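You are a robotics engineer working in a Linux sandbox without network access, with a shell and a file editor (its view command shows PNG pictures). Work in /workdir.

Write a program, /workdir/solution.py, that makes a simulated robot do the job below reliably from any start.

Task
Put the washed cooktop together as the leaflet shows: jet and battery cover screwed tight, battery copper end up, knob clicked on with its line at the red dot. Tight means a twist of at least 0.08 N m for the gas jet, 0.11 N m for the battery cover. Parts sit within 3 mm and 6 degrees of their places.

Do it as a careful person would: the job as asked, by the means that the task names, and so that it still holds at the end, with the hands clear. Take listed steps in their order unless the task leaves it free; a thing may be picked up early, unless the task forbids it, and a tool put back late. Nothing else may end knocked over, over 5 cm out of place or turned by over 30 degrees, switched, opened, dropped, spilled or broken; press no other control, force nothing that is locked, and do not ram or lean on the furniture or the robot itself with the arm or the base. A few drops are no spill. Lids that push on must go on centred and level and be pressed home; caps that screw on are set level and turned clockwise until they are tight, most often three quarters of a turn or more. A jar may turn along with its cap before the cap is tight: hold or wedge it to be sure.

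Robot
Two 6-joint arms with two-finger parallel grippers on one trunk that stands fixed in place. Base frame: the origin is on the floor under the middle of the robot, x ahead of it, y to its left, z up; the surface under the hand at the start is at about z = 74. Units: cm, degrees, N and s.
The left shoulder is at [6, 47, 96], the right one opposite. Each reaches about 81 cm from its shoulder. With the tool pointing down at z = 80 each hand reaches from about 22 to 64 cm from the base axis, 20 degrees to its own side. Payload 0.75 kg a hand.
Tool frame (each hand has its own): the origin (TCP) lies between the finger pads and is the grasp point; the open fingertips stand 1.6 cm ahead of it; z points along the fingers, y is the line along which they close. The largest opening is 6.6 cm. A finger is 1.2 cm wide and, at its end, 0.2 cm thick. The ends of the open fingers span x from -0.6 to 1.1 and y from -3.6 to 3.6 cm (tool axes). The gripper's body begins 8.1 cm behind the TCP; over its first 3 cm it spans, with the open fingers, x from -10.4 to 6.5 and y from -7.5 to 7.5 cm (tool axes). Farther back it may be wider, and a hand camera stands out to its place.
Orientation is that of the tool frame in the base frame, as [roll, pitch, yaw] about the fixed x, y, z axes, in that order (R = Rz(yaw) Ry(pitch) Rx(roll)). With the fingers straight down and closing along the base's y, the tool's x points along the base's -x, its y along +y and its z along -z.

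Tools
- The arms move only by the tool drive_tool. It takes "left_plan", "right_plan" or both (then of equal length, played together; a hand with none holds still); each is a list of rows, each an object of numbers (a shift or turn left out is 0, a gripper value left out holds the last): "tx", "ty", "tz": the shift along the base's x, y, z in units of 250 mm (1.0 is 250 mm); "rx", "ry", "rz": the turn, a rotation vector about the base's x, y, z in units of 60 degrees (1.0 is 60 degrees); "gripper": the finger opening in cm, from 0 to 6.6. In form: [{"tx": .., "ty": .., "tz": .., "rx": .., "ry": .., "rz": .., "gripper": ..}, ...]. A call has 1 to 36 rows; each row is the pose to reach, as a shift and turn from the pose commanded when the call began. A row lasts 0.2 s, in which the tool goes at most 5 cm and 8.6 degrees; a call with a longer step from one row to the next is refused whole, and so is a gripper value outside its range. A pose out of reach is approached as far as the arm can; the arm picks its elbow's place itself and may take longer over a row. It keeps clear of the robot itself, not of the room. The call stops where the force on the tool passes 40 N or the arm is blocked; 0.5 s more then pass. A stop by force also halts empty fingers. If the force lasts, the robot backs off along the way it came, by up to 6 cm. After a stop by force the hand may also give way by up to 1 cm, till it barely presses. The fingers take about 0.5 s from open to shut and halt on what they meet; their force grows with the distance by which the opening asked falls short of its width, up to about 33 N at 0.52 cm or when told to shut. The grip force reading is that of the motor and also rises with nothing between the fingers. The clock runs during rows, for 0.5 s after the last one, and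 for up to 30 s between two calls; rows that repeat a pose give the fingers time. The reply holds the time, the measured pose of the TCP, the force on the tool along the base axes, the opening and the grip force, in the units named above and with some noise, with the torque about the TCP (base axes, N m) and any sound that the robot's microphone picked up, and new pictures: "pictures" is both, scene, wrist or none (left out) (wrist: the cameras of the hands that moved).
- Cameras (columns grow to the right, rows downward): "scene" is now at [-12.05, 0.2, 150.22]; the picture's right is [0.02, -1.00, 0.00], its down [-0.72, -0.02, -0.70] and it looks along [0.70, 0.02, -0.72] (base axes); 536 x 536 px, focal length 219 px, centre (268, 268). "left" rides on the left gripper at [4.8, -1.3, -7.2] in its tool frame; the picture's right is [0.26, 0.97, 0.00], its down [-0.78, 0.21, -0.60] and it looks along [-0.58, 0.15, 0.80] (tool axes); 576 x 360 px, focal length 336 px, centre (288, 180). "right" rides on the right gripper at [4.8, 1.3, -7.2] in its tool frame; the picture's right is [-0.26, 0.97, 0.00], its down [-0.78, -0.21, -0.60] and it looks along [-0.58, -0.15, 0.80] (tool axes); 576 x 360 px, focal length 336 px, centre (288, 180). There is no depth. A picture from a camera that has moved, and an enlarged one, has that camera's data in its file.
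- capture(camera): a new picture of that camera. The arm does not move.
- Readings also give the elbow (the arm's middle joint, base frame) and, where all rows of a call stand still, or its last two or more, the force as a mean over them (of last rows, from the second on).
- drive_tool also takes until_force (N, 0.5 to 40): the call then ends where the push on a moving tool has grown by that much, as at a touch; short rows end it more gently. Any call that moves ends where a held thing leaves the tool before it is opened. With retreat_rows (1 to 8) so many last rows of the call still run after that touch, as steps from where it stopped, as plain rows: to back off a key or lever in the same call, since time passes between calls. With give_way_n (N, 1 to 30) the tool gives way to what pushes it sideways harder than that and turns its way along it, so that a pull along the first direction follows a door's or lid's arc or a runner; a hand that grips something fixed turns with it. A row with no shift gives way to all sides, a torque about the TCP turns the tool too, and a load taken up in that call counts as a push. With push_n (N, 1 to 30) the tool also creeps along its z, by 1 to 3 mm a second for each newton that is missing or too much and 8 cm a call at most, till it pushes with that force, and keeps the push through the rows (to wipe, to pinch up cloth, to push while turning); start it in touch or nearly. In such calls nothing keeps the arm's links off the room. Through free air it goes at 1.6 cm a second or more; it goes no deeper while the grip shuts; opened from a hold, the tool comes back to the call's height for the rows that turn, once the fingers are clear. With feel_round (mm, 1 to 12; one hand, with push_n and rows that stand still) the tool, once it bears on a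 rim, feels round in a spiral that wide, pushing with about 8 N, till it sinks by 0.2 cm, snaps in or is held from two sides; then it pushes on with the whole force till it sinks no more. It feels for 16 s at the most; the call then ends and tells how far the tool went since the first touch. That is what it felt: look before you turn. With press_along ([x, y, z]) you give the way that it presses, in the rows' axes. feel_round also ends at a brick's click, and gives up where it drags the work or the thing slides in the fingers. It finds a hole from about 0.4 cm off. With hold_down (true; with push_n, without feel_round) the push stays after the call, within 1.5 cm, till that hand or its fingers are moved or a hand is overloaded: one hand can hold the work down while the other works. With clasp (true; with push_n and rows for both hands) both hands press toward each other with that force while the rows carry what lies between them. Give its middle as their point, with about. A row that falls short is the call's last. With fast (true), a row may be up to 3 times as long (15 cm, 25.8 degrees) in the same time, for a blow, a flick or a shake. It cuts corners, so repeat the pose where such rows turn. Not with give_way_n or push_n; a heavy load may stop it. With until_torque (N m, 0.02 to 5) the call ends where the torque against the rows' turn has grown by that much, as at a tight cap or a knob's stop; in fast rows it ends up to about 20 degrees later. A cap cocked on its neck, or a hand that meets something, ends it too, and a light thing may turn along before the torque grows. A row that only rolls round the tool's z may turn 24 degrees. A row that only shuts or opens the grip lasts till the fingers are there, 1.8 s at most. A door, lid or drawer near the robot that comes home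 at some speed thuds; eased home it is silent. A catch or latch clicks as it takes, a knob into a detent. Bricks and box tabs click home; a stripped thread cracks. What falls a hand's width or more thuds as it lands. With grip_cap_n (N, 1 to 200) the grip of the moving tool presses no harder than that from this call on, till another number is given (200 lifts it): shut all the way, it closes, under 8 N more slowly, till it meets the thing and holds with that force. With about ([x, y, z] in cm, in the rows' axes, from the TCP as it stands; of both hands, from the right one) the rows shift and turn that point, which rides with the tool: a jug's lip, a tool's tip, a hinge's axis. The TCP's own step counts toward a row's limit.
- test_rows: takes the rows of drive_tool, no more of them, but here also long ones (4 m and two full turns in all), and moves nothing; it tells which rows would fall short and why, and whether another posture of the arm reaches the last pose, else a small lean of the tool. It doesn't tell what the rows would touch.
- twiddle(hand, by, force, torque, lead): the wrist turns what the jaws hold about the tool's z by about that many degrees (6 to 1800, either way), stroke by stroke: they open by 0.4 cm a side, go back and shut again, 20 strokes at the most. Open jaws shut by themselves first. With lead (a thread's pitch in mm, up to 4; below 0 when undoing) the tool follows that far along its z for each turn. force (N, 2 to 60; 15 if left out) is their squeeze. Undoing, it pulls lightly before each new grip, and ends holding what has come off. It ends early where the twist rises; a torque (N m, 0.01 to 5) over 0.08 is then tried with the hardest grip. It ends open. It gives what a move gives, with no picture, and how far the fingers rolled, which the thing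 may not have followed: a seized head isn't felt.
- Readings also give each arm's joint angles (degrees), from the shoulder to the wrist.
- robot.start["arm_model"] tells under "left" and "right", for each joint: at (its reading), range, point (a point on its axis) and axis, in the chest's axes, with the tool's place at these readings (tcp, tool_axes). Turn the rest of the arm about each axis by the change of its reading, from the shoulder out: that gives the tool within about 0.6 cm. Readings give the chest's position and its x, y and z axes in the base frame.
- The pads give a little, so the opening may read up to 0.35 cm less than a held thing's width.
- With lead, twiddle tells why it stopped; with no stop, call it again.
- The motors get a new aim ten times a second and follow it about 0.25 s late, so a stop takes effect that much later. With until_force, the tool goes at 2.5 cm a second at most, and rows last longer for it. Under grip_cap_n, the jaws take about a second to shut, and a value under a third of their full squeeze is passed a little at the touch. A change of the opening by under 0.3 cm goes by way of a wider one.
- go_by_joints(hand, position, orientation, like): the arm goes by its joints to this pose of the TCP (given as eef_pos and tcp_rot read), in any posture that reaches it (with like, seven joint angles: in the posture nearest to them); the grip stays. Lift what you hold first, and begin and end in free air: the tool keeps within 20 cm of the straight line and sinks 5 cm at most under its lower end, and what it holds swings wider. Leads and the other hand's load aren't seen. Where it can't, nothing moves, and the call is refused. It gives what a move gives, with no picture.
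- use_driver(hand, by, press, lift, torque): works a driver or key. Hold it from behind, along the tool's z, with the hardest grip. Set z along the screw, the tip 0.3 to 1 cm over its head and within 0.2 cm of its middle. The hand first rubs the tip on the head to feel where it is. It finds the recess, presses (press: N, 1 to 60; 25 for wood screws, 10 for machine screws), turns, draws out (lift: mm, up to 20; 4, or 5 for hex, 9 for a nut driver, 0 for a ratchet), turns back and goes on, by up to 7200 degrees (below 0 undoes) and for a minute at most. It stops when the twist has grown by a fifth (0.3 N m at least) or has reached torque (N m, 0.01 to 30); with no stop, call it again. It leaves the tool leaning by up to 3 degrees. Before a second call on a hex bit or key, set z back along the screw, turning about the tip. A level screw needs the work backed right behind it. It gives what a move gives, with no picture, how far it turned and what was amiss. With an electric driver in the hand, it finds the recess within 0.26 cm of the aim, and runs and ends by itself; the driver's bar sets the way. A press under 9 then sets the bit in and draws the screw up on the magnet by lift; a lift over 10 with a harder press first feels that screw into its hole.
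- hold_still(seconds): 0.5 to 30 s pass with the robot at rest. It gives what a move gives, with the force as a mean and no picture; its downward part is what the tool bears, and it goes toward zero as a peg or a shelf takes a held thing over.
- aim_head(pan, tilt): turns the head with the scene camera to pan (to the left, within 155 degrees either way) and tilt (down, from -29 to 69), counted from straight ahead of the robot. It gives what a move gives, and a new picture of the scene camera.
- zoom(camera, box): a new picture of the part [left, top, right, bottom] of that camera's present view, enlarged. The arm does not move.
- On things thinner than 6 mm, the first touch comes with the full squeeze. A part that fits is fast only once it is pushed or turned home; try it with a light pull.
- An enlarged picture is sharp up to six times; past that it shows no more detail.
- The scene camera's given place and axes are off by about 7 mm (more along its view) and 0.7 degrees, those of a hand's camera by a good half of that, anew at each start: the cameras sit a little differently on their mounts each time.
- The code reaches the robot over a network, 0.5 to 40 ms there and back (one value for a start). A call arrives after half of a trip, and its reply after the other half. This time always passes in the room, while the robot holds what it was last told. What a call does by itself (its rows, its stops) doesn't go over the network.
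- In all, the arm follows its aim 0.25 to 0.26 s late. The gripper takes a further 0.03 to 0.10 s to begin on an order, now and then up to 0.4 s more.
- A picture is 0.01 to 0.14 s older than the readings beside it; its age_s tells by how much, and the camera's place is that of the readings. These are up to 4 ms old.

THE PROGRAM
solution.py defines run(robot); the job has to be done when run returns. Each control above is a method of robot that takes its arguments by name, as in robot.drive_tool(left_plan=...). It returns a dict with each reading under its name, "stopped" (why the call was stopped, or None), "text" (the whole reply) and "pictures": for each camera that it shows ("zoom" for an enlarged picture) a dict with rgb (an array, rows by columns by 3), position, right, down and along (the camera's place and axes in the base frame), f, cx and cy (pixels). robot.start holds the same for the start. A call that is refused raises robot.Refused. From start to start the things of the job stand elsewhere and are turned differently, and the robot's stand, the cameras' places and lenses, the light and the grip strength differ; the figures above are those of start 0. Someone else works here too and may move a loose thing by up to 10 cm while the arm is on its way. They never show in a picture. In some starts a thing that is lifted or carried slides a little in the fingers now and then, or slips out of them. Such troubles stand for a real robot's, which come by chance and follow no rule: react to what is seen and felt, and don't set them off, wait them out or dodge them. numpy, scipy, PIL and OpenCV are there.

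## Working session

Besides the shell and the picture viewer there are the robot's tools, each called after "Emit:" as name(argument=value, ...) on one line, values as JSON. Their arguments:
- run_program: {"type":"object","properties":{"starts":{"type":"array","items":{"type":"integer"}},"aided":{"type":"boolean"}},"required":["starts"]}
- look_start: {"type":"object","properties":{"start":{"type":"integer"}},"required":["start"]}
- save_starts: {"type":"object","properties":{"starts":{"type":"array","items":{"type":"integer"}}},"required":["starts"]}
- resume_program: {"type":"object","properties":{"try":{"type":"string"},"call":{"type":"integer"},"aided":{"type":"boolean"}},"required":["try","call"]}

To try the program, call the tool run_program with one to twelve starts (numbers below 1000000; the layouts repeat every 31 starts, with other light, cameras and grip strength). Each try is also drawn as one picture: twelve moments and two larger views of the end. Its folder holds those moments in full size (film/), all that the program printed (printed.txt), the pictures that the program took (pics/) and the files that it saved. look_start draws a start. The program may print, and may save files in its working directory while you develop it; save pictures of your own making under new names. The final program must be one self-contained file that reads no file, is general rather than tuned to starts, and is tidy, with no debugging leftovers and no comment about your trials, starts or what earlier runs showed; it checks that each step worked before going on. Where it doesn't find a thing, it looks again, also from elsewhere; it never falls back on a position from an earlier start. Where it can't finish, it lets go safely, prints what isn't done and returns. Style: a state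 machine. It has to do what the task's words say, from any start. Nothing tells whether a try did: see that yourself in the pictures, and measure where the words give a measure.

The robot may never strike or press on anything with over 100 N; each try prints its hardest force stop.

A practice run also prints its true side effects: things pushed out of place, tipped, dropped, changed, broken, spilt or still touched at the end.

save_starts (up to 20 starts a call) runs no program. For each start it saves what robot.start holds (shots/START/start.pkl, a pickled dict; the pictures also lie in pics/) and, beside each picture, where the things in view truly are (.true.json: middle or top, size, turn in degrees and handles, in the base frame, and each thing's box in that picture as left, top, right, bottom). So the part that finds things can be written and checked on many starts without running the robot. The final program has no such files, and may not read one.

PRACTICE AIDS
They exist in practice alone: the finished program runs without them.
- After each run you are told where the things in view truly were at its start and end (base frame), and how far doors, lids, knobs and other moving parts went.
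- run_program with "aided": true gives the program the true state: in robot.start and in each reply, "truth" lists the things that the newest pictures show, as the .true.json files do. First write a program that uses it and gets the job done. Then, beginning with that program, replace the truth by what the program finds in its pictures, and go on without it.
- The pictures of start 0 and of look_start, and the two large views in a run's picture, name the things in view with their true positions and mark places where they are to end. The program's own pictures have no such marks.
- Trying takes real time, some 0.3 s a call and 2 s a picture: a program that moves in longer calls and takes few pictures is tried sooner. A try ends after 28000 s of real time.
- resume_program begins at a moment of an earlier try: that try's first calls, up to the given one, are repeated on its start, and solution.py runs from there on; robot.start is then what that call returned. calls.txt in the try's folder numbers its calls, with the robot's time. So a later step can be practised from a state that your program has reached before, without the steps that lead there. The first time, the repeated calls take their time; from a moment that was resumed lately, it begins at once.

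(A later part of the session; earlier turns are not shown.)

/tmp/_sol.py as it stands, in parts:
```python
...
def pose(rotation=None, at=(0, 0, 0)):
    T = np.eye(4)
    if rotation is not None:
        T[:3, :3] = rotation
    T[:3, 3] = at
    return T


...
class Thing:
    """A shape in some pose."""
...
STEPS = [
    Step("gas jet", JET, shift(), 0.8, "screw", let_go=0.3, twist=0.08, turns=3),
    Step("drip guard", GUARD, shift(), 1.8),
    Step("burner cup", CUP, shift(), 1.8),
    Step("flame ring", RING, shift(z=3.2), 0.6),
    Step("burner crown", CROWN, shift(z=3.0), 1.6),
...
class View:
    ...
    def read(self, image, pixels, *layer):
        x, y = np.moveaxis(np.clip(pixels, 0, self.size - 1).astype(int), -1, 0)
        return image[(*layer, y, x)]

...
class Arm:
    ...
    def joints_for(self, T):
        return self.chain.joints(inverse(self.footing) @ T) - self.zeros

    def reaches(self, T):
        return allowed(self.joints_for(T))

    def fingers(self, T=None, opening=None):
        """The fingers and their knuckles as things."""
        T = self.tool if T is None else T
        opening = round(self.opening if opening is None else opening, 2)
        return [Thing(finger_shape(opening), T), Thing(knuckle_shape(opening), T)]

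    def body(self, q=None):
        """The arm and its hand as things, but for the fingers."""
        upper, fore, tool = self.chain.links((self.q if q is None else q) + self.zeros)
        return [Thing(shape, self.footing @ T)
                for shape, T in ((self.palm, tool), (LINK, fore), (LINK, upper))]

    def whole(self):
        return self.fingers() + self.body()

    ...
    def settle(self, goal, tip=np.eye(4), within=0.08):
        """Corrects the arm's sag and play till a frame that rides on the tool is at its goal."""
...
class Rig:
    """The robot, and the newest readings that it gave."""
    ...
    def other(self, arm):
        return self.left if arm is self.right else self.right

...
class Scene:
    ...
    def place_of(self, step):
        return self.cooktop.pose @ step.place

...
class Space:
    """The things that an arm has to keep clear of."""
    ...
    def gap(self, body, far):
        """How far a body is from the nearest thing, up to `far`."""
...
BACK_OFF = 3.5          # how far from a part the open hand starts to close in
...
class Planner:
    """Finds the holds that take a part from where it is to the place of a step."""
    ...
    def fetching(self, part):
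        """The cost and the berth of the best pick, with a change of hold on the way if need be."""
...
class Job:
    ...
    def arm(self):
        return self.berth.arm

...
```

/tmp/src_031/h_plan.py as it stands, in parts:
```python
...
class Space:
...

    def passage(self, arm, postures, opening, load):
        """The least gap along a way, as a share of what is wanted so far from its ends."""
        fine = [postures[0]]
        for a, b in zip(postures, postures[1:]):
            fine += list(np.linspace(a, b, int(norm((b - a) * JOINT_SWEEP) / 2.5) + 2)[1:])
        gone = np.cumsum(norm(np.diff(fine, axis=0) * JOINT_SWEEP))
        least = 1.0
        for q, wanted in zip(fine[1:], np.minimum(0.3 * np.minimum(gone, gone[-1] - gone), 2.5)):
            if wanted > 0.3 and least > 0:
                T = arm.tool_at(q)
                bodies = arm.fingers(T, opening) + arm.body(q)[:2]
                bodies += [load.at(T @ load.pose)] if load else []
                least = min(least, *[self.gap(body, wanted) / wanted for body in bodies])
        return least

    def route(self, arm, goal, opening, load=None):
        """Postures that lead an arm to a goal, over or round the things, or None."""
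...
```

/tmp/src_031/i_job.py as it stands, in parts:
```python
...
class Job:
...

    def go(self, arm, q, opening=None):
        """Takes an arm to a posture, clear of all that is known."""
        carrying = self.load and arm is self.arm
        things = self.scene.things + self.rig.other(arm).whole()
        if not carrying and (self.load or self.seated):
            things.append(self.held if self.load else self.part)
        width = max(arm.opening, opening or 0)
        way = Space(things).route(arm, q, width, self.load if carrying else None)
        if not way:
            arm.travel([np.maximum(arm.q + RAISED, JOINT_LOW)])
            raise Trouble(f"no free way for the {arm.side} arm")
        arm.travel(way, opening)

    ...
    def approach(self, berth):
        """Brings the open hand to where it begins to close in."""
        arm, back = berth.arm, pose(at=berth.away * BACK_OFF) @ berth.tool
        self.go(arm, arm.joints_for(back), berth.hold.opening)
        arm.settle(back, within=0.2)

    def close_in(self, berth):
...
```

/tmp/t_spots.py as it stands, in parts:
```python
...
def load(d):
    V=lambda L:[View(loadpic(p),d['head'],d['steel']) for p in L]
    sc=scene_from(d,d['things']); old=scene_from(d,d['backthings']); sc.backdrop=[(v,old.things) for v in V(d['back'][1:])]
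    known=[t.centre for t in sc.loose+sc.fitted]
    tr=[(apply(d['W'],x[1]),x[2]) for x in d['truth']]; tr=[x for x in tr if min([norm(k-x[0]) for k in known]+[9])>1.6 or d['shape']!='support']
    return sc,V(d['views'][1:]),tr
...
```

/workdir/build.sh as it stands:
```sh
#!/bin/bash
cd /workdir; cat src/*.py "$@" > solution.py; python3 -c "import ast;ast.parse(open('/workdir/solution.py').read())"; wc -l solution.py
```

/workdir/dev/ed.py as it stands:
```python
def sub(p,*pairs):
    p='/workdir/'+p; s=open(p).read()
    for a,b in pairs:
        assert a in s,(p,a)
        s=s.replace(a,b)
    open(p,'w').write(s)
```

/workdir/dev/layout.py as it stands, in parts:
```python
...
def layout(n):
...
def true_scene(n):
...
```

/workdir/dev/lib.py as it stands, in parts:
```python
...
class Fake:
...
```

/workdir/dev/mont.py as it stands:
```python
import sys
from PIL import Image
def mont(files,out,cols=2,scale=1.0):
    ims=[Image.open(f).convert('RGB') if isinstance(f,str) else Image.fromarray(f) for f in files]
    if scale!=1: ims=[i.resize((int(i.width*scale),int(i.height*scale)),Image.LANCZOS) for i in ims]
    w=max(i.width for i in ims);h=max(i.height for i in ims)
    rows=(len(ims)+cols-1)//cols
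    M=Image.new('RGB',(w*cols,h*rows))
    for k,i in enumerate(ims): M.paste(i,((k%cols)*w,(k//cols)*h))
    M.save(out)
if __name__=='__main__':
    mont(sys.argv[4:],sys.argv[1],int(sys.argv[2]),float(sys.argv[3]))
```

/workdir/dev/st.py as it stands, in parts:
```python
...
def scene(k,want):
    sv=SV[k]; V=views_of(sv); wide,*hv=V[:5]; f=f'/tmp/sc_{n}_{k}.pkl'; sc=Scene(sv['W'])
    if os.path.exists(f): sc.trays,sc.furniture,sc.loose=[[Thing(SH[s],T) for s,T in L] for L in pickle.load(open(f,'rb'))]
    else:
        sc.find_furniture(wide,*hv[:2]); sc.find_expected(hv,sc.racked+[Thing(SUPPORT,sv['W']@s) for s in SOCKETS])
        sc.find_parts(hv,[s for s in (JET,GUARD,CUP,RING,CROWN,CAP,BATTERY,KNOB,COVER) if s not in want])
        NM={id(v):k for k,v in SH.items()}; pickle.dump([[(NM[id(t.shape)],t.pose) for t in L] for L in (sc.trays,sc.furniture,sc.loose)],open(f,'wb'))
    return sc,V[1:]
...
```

View /tmp/final_031.png

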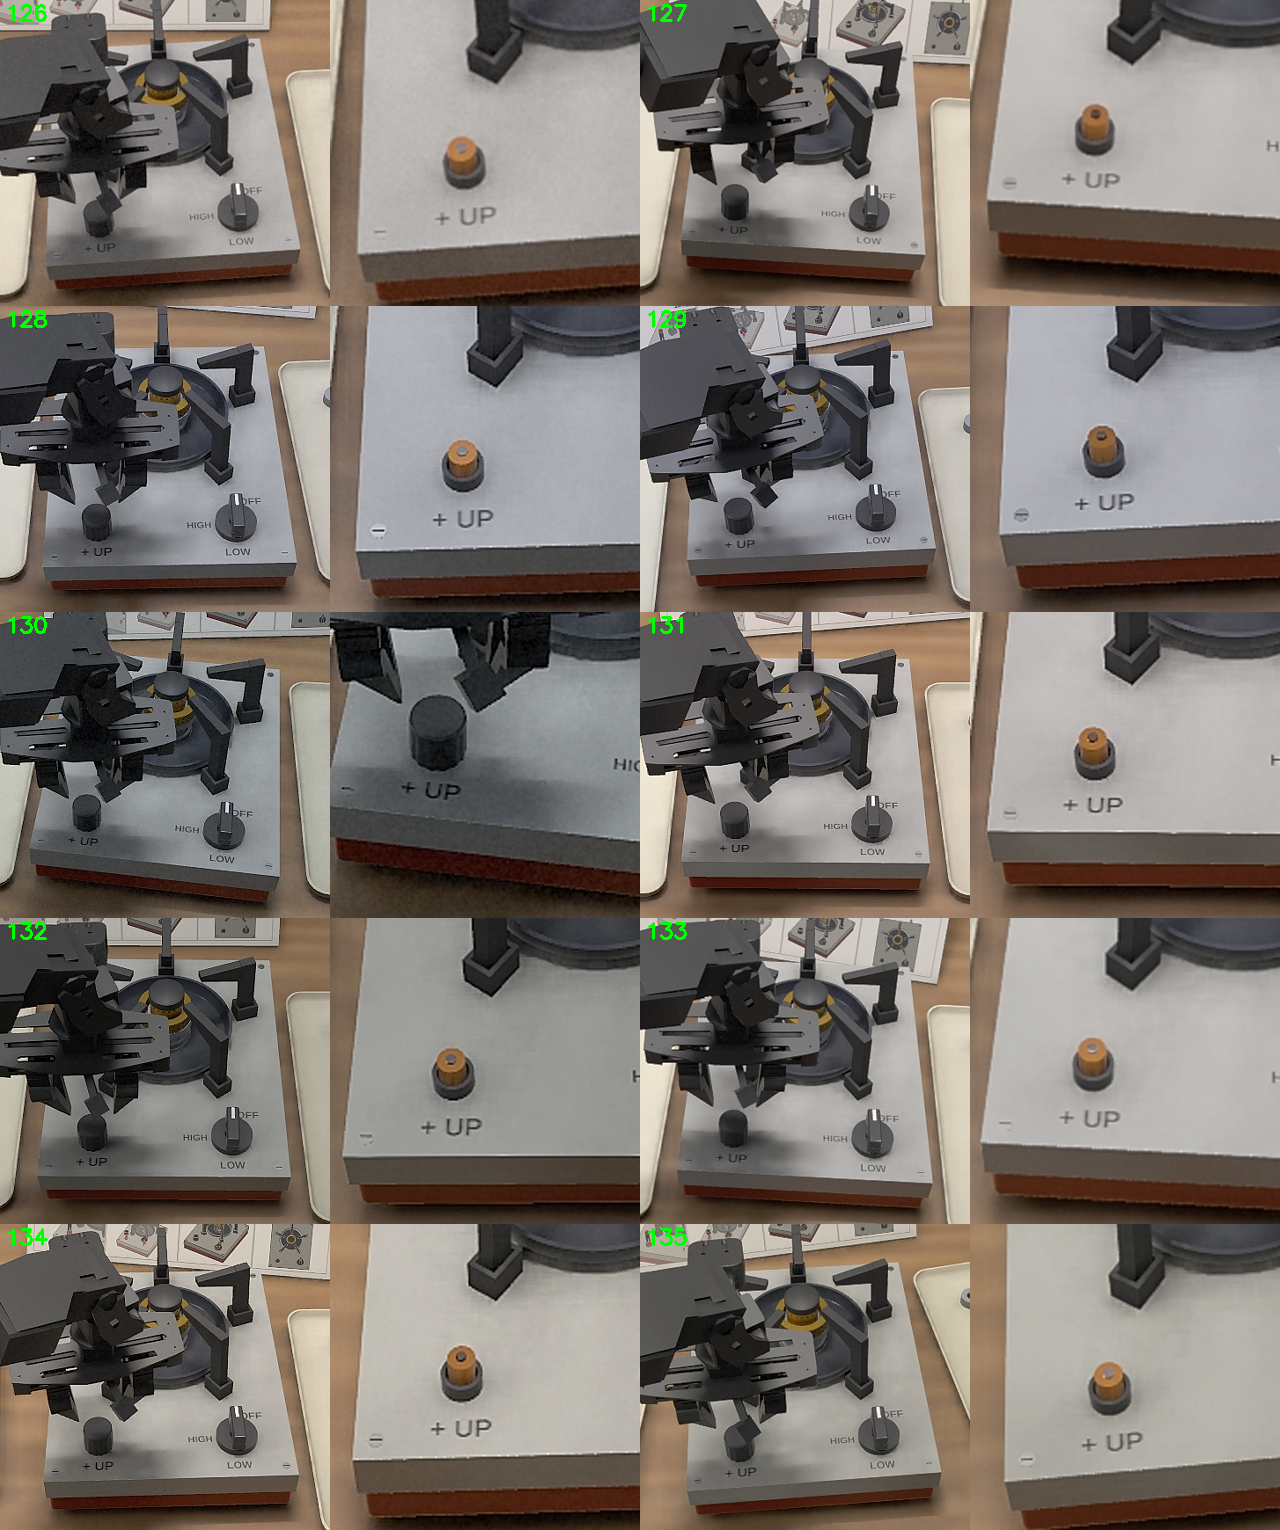

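```bash
cd /workdir; python3 - <<'EOF'
import os,json
for r,lo,hi in (('130',905,1000),('131',660,700)):
    d=f'runs/031_start{r}'
    names=sorted([f[:-5] for f in os.listdir(d+'/pics') if f.endswith('.json') and 'true' not in f],key=lambda s:int(s.split('_')[0]))
    print(r,[(n,'H' if json.load(open(f'{d}/pics/{n}.json'))['position'][2]>140 else '') for n in names if lo<=int(n.split('_')[0])<=hi])
EOF
sed -n 660,690p runs/031_start131/calls.txt | tr '\n' ';'
```

```text
130 [('916_zoom', 'H'), ('920_right', ''), ('923_zoom', ''), ('925_zoom', ''), ('926_right', ''), ('950_zoom', 'H'), ('951_right', ''), ('952_zoom', ''), ('956_zoom', ''), ('958_zoom', ''), ('960_right', ''), ('972_zoom', 'H'), ('977_right', ''), ('979_zoom', ''), ('981_zoom', ''), ('982_right', ''), ('996_zoom', 'H'), ('997_right', ''), ('998_zoom', '')]
131 [('674_zoom', 'H'), ('675_right', ''), ('676_zoom', ''), ('679_zoom', ''), ('682_zoom', ''), ('689_zoom', 'H'), ('690_zoom', 'H'), ('691_zoom', 'H'), ('692_zoom', 'H'), ('693_zoom', 'H'), ('694_zoom', 'H'), ('695_zoom', 'H'), ('697_zoom', ''), ('699_zoom', '')]
660 1100.7 s drive_tool;661 1100.7 s zoom;662 1104.2 s drive_tool;663 1105.2 s drive_tool;664 1105.2 s capture;665 1110.4 s drive_tool;666 1110.4 s zoom;667 1115.2 s drive_tool;668 1115.2 s zoom;669 1115.2 s capture;670 1116.6 s drive_tool;671 1117.5 s drive_tool;672 1118.4 s drive_tool;673 1119.3 s drive_tool;674 1120.2 s drive_tool;675 1121.2 s drive_tool;676 1122.1 s drive_tool;677 1123.0 s drive_tool;678 1123.9 s drive_tool;679 1127.5 s drive_tool;680 1128.4 s drive_tool;681 1129.3 s drive_tool;682 1130.2 s drive_tool;683 1131.1 s drive_tool;684 1132.0 s drive_tool;685 1133.0 s drive_tool;686 1133.9 s drive_tool;687 1135.8 s drive_tool;688 1135.8 s zoom;689 1136.0 s capture;690 1136.1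 s zoom;
```

```bash
cd /workdir; python3 - <<'EOF'
import os,json
d='runs/031_start131'
names=sorted([f[:-5] for f in os.listdir(d+'/pics') if f.endswith('.json') and 'true' not in f and not f.startswith('000')],key=lambda s:int(s.split('_')[0]))
L=[l.split() for l in open(d+'/calls.txt')]; k=0
for l in L:
    if l[-1] in('zoom','capture'): l.append(names[k]); k+=1
i=[j for j,l in enumerate(L) if l[-1]=='674_zoom'][0]
for l in L[i-2:i+22]: print(*l)
EOF
python3 dev/mont.py /tmp/m.png 3 0.75 runs/031_start131/pics/{679_zoom,682_zoom,691_zoom,697_zoom,699_zoom}.png runs/031_start130/pics/972_zoom.png
```

```text
620 1028.2 s drive_tool
621 1030.1 s drive_tool
622 1030.2 s zoom 674_zoom
623 1030.5 s capture 675_right
624 1030.5 s zoom 676_zoom
625 1038.4 s drive_tool
626 1042.9 s drive_tool
627 1042.9 s zoom 679_zoom
628 1047.7 s drive_tool
629 1047.8 s zoom 682_zoom
630 1052.8 s drive_tool
631 1056.9 s drive_tool
632 1058.0 s drive_tool
633 1058.9 s drive_tool
634 1059.8 s drive_tool
635 1064.9 s drive_tool
636 1064.9 s zoom 689_zoom
637 1065.0 s zoom 690_zoom
638 1065.0 s zoom 691_zoom
639 1065.0 s zoom 692_zoom
640 1065.0 s zoom 693_zoom
641 1065.0 s zoom 694_zoom
642 1065.0 s zoom 695_zoom
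643 1074.4 s drive_tool
```

View /tmp/m.png

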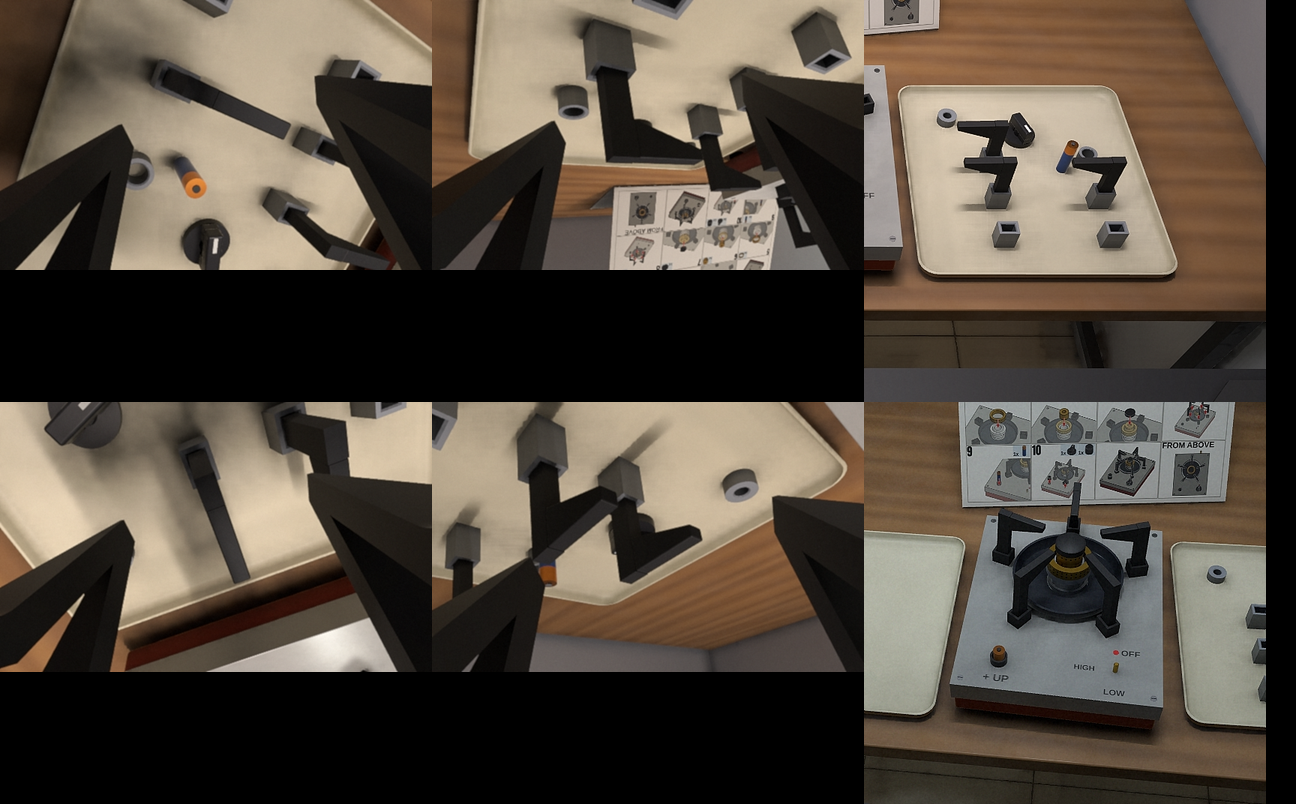

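```bash
cd /workdir; cp solution.py /tmp/solution_031.py; cat > solution.py <<'EOF'
def run(robot):
    print(robot.start["text"])
    robot.zoom(camera="scene", box=[250, 90, 500, 340])
    robot.capture(camera="right")
    robot.capture(camera="scene")
    print(robot.hold_still(seconds=1)["text"])
    robot.aim_head(pan=-45, tilt=45)
EOF
```

```text
(no output)
```

Emit:
resume_program(try="031_start131", call=633)

```text
start 131: the program ran to its end; ended at 1062 s after 5 calls; force stops 0; side effects: gr finger is still touched; picture: runs/032_start131/film.png
truly, at the start (base frame, cm): single-burner cooktop middle [50.1, -1.2, 78.3], turned -90.0 degrees; drip guard middle [55.6, 34.5, 75.2], turned -90.0 degrees; burner cup middle [49.4, 21.9, 76.3], turned -120.0 degrees; flame ring middle [58.2, 21.6, 75.1], turned 14.0 degrees; burner crown middle [43.8, 34.3, 75.9], turned 44.0 degrees; burner cap middle [69.6, -45.6, 74.9], turned 40.0 degrees; pan support finger middle [39.1, -25.1, 78.6], turned -90.0 degrees; pan support finger middle [45.1, -25.1, 78.6], turned -90.0 degrees; pan support finger middle [51.1, -25.1, 78.6], turned -90.0 degrees; pan support finger middle [39.1, -38.1, 78.6], turned -90.0 degrees; pan support finger middle [45.1, -38.1, 78.6], turned -90.0 degrees; igniter battery middle [50.8, -37.2, 76.9], turned -147.0 degrees; gas jet middle [56.1, -45.0, 75.4], turned 41.0 degrees; battery cover middle [35.6, 26.1, 75.7], turned -20.0 degrees; gas knob middle [56.6, -32.5, 75.8], turned 109.0 degrees; cream parts tray middle [49.6, 29.0, 74.8], turned -90.0 degrees
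truly, at the end (base frame, cm): single-burner cooktop middle [49.9, -1.4, 78.3], turned -90.0 degrees; drip guard middle [52.5, -1.5, 81.6], turned 173.0 degrees; burner cup middle [52.4, -1.5, 82.7], turned -46.0 degrees; flame ring middle [52.4, -1.4, 84.7], turned -16.0 degrees; burner crown middle [52.4, -1.5, 85.3], turned -84.0 degrees; burner cap middle [52.4, -1.5, 87.0], turned 80.0 degrees; pan support finger middle [59.4, -1.5, 84.9], turned 0.0 degrees; pan support finger middle [45.1, -25.1, 78.6], turned -90.0 degrees; pan support finger middle [51.1, -25.1, 78.6], turned -90.0 degrees; pan support finger middle [54.7, 5.2, 84.9], turned 72.0 degrees; pan support finger middle [45.0, -38.1, 78.5], turned -90.0 degrees; igniter battery middle [50.8, -37.2, 76.9], turned -147.0 degrees; battery cover middle [35.6, 26.1, 75.7], turned -20.0 degrees; gas knob middle [56.6, -32.5, 75.8], turned 109.0 degrees; cream parts tray middle [49.6, -32.0, 75.7], turned -90.0 degrees; cream parts tray middle [49.6, 29.0, 74.8], turned -90.0 degrees
time: 1058.9
left_eef_pos: [29.77, 45.82, 104.8]
left_tcp_rot: [179.3, 11.3, -179.9]
left_force: [3.6, -0.6, -0.5]
left_ft_torque: [-0.01, -0.06, -0.01]
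left_grip_width: 6.59
left_finger_force: 0.1
left_joint angles: [4.1, -30.5, 0.0, 121.4, -1.6, 77.9, 4.4]
left_elbow: [-4.08, 47.69, 124.9]
right_eef_pos: [46.05, -40.94, 84.19]
right_tcp_rot: [174.6, -54.8, 93.3]
right_force: [-4.8, 1.0, 37.4]
right_ft_torque: [0.44, 0.3, -0.3]
right_grip_width: 2.13
right_finger_force: 0.0
right_joint angles: [-14.7, 31.8, 0.0, 107.5, 58.3, 70.8, 38.8]
right_elbow: [26.2, -52.3, 118.4]
right joints allow a turn about the tool's z of: [130.0, -210.0]
chest position: [-0.05, 0.03, 96.01]
chest axes: [[1.0, 0.0, 0.0006], [0.0, 1.0, -0.0005], [-0.0006, 0.0005, 1.0]]
head pan, tilt: [-0.5, 55.1]
time: 1060.5
left_eef_pos: [29.76, 45.83, 104.8]
left_tcp_rot: [179.3, 11.3, -179.9]
left_force: [2.8, -0.2, 0.0]
left_mean force: [2.84, -0.41, 0.25]
left_ft_torque: [-0.07, -0.07, 0.0]
left_grip_width: 6.59
left_finger_force: 0.1
left_joint angles: [4.1, -30.5, 0.0, 121.4, -1.6, 77.9, 4.4]
left_elbow: [-4.08, 47.69, 124.9]
right_eef_pos: [46.04, -40.94, 84.18]
right_tcp_rot: [174.7, -54.8, 93.3]
right_force: [-3.9, 0.0, 36.6]
right_mean force: [-4.75, 0.78, 37.29]
right_ft_torque: [0.35, 0.23, -0.33]
right_grip_width: 2.15
right_finger_force: 0.2
right_joint angles: [-14.7, 31.8, 0.0, 107.5, 58.2, 70.9, 38.8]
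right_elbow: [26.2, -52.3, 118.4]
chest position: [-0.05, 0.03, 96.01]
chest axes: [[1.0, 0.0, 0.0006], [0.0, 1.0, -0.0005], [-0.0006, 0.0005, 1.0]]
head pan, tilt: [-0.5, 55.1]
```

```bash
cd /workdir; cp /tmp/solution_031.py solution.py; ls runs/032_start131/pics; python3 dev/mont.py /tmp/m.png 2 1 runs/032_start131/pics/*.png
```

```text
688_zoom.json
688_zoom.png
689_right.json
689_right.png
690_scene.json
690_scene.png
692_scene.json
692_scene.png
```

View /tmp/m.png

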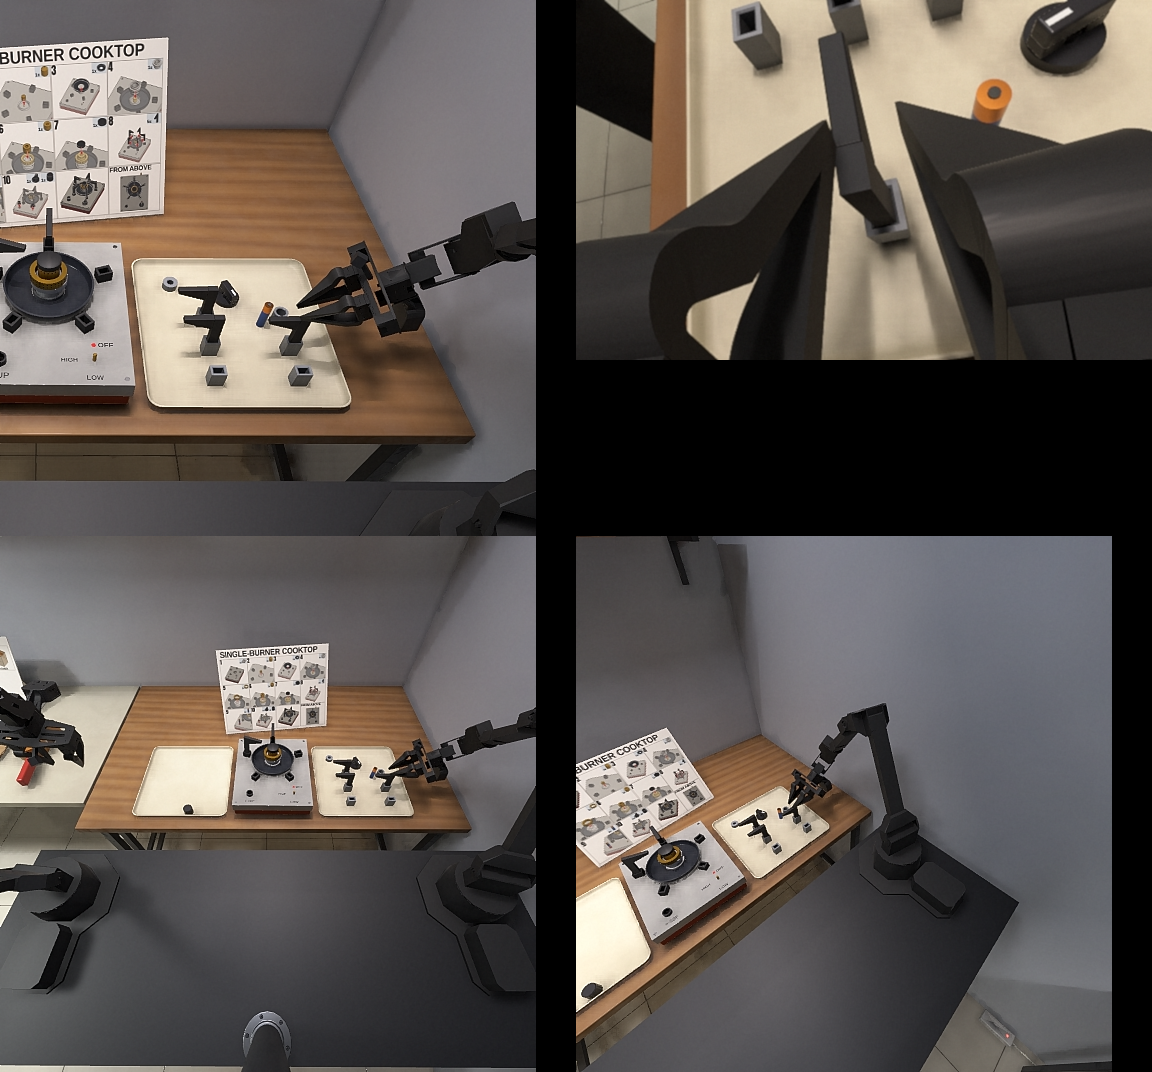

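```bash
cd /workdir; cat dev/layout.py; cat > /tmp/standoff.py <<'EOF'
exec(open('/workdir/dev/layout.py').read())
rig=Rig(Fake(0))
for n in map(int,sys.argv[1:]):
    sc=true_scene(n); out=[]
    for st in STEPS:
        P=[p for p in sc.loose if p.shape is st.shape]
        if P:
            pl=Planner(rig,sc,st); p=min(P,key=lambda p:pl.fetching(p)[0]); b=pl.fetching(p)[1]
            if b:
                sp=Space(sc.things); g=[]
                for e in (0,1.5,3,4.5):
                    T=pose(at=b.away*(BACK_OFF+e))@b.tool
                    g.append('%.1f%s'%(min(sp.gap(x,3) for x in b.arm.fingers(T,b.hold.opening)+b.arm.body(b.arm.joints_for(T))[:2]),'' if b.arm.reaches(T) else '!'))
                out.append(st.name.split()[-1]+' '+'/'.join(g))
            sc.loose.remove(p)
        sc.fitted.append(Thing(st.shape,sc.place_of(st)))
    print(n,' | '.join(out),flush=True)
EOF
export OMP_NUM_THREADS=1 OPENBLAS_NUM_THREADS=1; python3 /tmp/standoff.py 7 1 3 & python3 /tmp/standoff.py 0 10 11; wait
```

```text
exec(open('/workdir/dev/data.py').read())
def layout(n):
    T={}
    for f in glob.glob(f'/workdir/shots/{n}/pics/*.true.json'):
        d=json.load(open(f)); d=d if isinstance(d,list) else d.get('things',d)
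        for t in d:
            if 'centre' in t: T[(t['name'],round(t['centre'][0]),round(t['centre'][1]))]=t
    if n in RUNS:
        for t in pickle.load(open(RUNS[n],'rb')).get('truth',[]): T[(t['name'],round(t['centre'][0]),round(t['centre'][1]))]=t
    return list(T.values())
def true_scene(n):
    T=layout(n); c=[t for t in T if 'cooktop' in t['name']][0]
    W=shift(c['centre'][0],c['centre'][1],80.8)@turn(2,c['yaw']+90)@shift(2.55); sc=Scene(W)
    for t in sorted([t for t in T if 'tray' in t['name']],key=lambda t:-t['centre'][1]):
        sc.trays.append(Thing(RACK_TRAY if t['centre'][1]<0 else TRAY,shift(*t['centre'][:2],74)@turn(2,t['yaw']+90)))
    sc.furniture=[Thing(TABLE,shift(z=74)),Thing(WALL,shift(60,-63,74)),Thing(TRUNK,np.eye(4)),Thing(LEAFLET,shift(W[0,3]+17,W[1,3],74))]
    for t,th in truth_things(dict(truth=T)):
        if th.shape is CAP and t['tilt']>20:
            th=Thing(CAP,shift(*t['centre'][:2],t['centre'][2]-1.0)@turn(2,t['yaw'])@CAP.rests[2])
        sc.loose.append(th)
    return sc
7 jet 1.5/2.6/2.6/2.6 | guard 2.1/3.0/3.0/3.0 | cup 1.0/2.1/3.0/3.0 | ring 1.4/2.6/3.0/3.0 | crown 1.7/3.0/3.0/3.0 | cap 1.6/2.5/3.0/3.0 | 1 1.2/2.3/3.0/3.0 | 2 1.2/2.3/3.0/3.0 | 5 0.5/0.5/1.8/2.4 | 3 0.6/1.5/2.7/3.0 | 4 0.8/2.2/3.0/3.0 | battery 2.1/3.0/3.0/3.0 | knob 2.2/3.0/3.0/3.0 | cover 1.5/2.9/3.0/3.0
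0 jet 2.1/3.0/3.0/2.8 | guard 2.1/3.0/3.0/3.0 | cup 1.3/2.4/3.0/3.0 | ring 1.7/3.0/3.0/3.0 | crown 1.8/2.4/3.0/3.0 | cap 1.8/2.9/3.0/3.0 | 1 0.9/2.2/3.0/3.0 | 2 0.5/1.3/2.1/3.0 | 5 0.9/2.4/3.0/3.0 | 3 0.7/1.9/2.7/3.0 | 4 1.0/2.5/3.0/3.0 | battery 2.2/3.0/3.0/3.0 | knob 2.2/3.0/3.0/3.0 | cover 1.5/2.9/3.0/3.0
10 jet 2.0/3.0/3.0/3.0 | guard 2.2/3.0/3.0/3.0 | cup 1.0/1.9/2.8/3.0 | ring 1.4/2.6/3.0/3.0 | crown 1.7/3.0/3.0/3.0 | cap 1.6/3.0/3.0/3.0 | 1 1.3/2.6/3.0/3.0 | 2 1.3/2.6/3.0/3.0 | 5 0.8/2.2/3.0/3.0 | 3 0.6/1.5/2.7/3.0 | 4 0.7/2.0/3.0/3.0 | battery 2.1/3.0/3.0/3.0 | knob 1.8/3.0/3.0/3.0 | cover 1.5/2.9/3.0/3.0
1 jet 2.0/2.8/3.0/3.0 | guard 2.0/3.0/3.0/3.0 | cup 1.1/2.0/3.0/3.0 | ring 1.3/2.4/3.0/3.0 | crown 1.6/3.0/3.0/3.0 | cap 1.6/2.0/2.3/3.0 | 1 1.3/2.6/3.0/3.0 | 2 1.3/2.6/3.0/3.0 | 5 0.6/1.9/2.7/1.9 | 3 0.6/1.5/2.7/3.0 | 4 0.7/2.0/3.0/3.0 | knob 1.5/2.7/3.0/3.0 | cover 1.5/2.9/3.0/3.0
11 jet 1.6/2.3/3.0/3.0 | guard 2.3/3.0/3.0/3.0 | cup 1.0/1.9/3.0/3.0 | ring 1.4/2.6/3.0/3.0 | crown 1.7/3.0/3.0/3.0 | cap 1.7/3.0/3.0/3.0 | 1 0.5/1.3/2.1/3.0 | 2 0.5/1.5/2.5/3.0 | 5 1.0/2.5/3.0/3.0 | 3 0.5/0.5/1.9/3.0 | 4 1.0/2.5/3.0/3.0 | knob 2.0/3.0/3.0/3.0 | cover 1.5/2.9/3.0/3.0
3 jet 2.0/3.0/3.0/3.0 | guard 2.0/3.0/3.0/3.0 | cup 1.0/1.9/3.0/3.0 | ring 1.3/2.4/3.0/3.0 | crown 1.7/3.0/3.0/3.0 | cap 1.5/2.9/3.0/3.0 | 1 1.3/2.6/3.0/3.0 | 2 1.3/2.6/3.0/3.0 | 5 0.6/1.9/2.7/1.9 | 3 0.6/1.5/2.7/3.0 | 4 0.7/2.0/3.0/3.0 | battery 2.1/3.0/3.0/3.0 | knob 2.2/3.0/3.0/3.0 | cover 1.5/2.9/3.0/3.0
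```

```bash
cd /workdir; cat > /tmp/e3.py <<'EOF'
exec(open('/workdir/dev/ed.py').read())
sub('src/h_plan.py',('''    def passage(self, arm, postures, opening, load):
''','''    def stand_off(self, berth):
        """The nearest pose on a berth's way in where the hand is well clear, or else clearest."""
        arm, clearest, best = berth.arm, -np.inf, None
        for out in BACK_OFF + np.arange(5):
            T = pose(at=berth.away * out) @ berth.tool
            bodies = arm.fingers(T, berth.hold.opening) + arm.body(arm.joints_for(T))[:2]
            gap = min(self.gap(body, 1.5) for body in bodies)
            if out > BACK_OFF and (gap < clearest - 0.1 or not arm.reaches(T)):
                break
            if gap > clearest + 0.1:
                clearest, best = gap, T
        return best

    def passage(self, arm, postures, opening, load):
'''))
sub('src/i_job.py',('''    def go(self, arm, q, opening=None):
        """Takes an arm to a posture, clear of all that is known."""
        carrying = self.load and arm is self.arm
        things = self.scene.things + self.rig.other(arm).whole()
        if not carrying and (self.load or self.seated):
            things.append(self.held if self.load else self.part)
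        width = max(arm.opening, opening or 0)
        way = Space(things).route(arm, q, width, self.load if carrying else None)
''','''    def load_of(self, arm):
        return self.load if self.load and arm is self.arm else None

    def space_for(self, arm):
        things = self.scene.things + self.rig.other(arm).whole()
        if not self.load_of(arm) and (self.load or self.seated):
            things.append(self.held if self.load else self.part)
        return Space(things)

    def go(self, arm, q, opening=None):
        """Takes an arm to a posture, clear of all that is known."""
        way = self.space_for(arm).route(arm, q, max(arm.opening, opening or 0), self.load_of(arm))
'''),('''        arm, back = berth.arm, pose(at=berth.away * BACK_OFF) @ berth.tool
        self.go(arm, arm.joints_for(back), berth.hold.opening)
        arm.settle(back, within=0.2)
''','''        arm, clear = berth.arm, self.space_for(berth.arm).stand_off(berth)
        self.go(arm, arm.joints_for(clear), berth.hold.opening)
        arm.settle(clear, within=0.2)
        arm.settle(pose(at=berth.away * BACK_OFF) @ berth.tool, within=0.2)
'''))
EOF
python3 /tmp/e3.py; for d in runs/026_* runs/027_*; do echo "$d drops $(grep -c ' DROP ' $d/trace.txt) gaveup $(grep 'GAVE UP' $d/trace.txt | sed 's/.*GAVE UP//' | tr '\n' ',')  $(grep TROUBLE $d/trace.txt | grep -v 'test drop' | sed 's/.*TROUBLE //' | cut -c1-50| sort | uniq -c | tr -s ' ' | tr '\n' ';')"; done
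```

```text
runs/026_start0 drops 3 gaveup  pan support 3, pan support 4,   9 there is no way to take hold of the pan support 3; 9 there is no way to take hold of the pan support 4;
runs/026_start16 drops 6 gaveup  gas jet,   8 there is no way to take hold of the gas jet;
runs/026_start2 drops 6 gaveup   
runs/026_start20 drops 6 gaveup    1 the right arm was stopped: stopped in row 8 (right;
runs/026_start3 drops 4 gaveup  pan support 3, pan support 4,   1 the pan support 2 is not where it was; 8 the pan support 3 is not where it was; 8 the pan support 4 is not where it was; 1 the right arm was stopped: stopped in row 9 (right; 1 there is no way to take hold of the pan support 4;
runs/026_start5 drops 6 gaveup  battery cover,   7 the battery cover is not where it was;
runs/026_start7 drops 5 gaveup  pan support 4,   1 the pan support 1 does not go in; 1 the pan support 3 is not where it was; 1 the pan support 4 is not where it was; 1 there is no way to take hold of the pan support 3; 7 there is no way to take hold of the pan support 4;
runs/026_start9 drops 6 gaveup   
runs/027_start0 drops 5 gaveup  pan support 4,   1 the right arm was stopped: stopped in row 11 (righ;
runs/027_start11 drops 5 gaveup   
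runs/027_start12 drops 6 gaveup   
runs/027_start16 drops 6 gaveup  burner crown,   8 the burner crown is not to be seen; 6 there is no place to put the burner cap down;
runs/027_start21 drops 6 gaveup   
runs/027_start3 drops 4 gaveup  pan support 4,   1 the left arm was stopped: stopped in row 3 (left h; 1 the left arm was stopped: stopped in row 4 (left h; 8 the pan support 4 is not to be seen; 1 the pan support 4 is not where it was;
runs/027_start5 drops 6 gaveup   
runs/027_start7 drops 5 gaveup    1 the pan support 5 does not go in; 1 the pan support 5 has shifted in the hand;
```

```bash
cd /workdir; cat exp/full.py; ./build.sh; python3 dev/lint.py; awk 'length>100' solution.py; rm -rf /tmp/src_033; cp -r src /tmp/src_033; ./build.sh exp/trace.py exp/full.py
```

```text
_J['dump']=1
trace_states()
2445 solution.py
undefined set()
unused ['align', 'check', 'click', 'finish', 'hand_over', 'insert', 'put_down', 'recover', 'start_thread', 'survey', 'tighten']
self attrs missing set()
2555 solution.py
```

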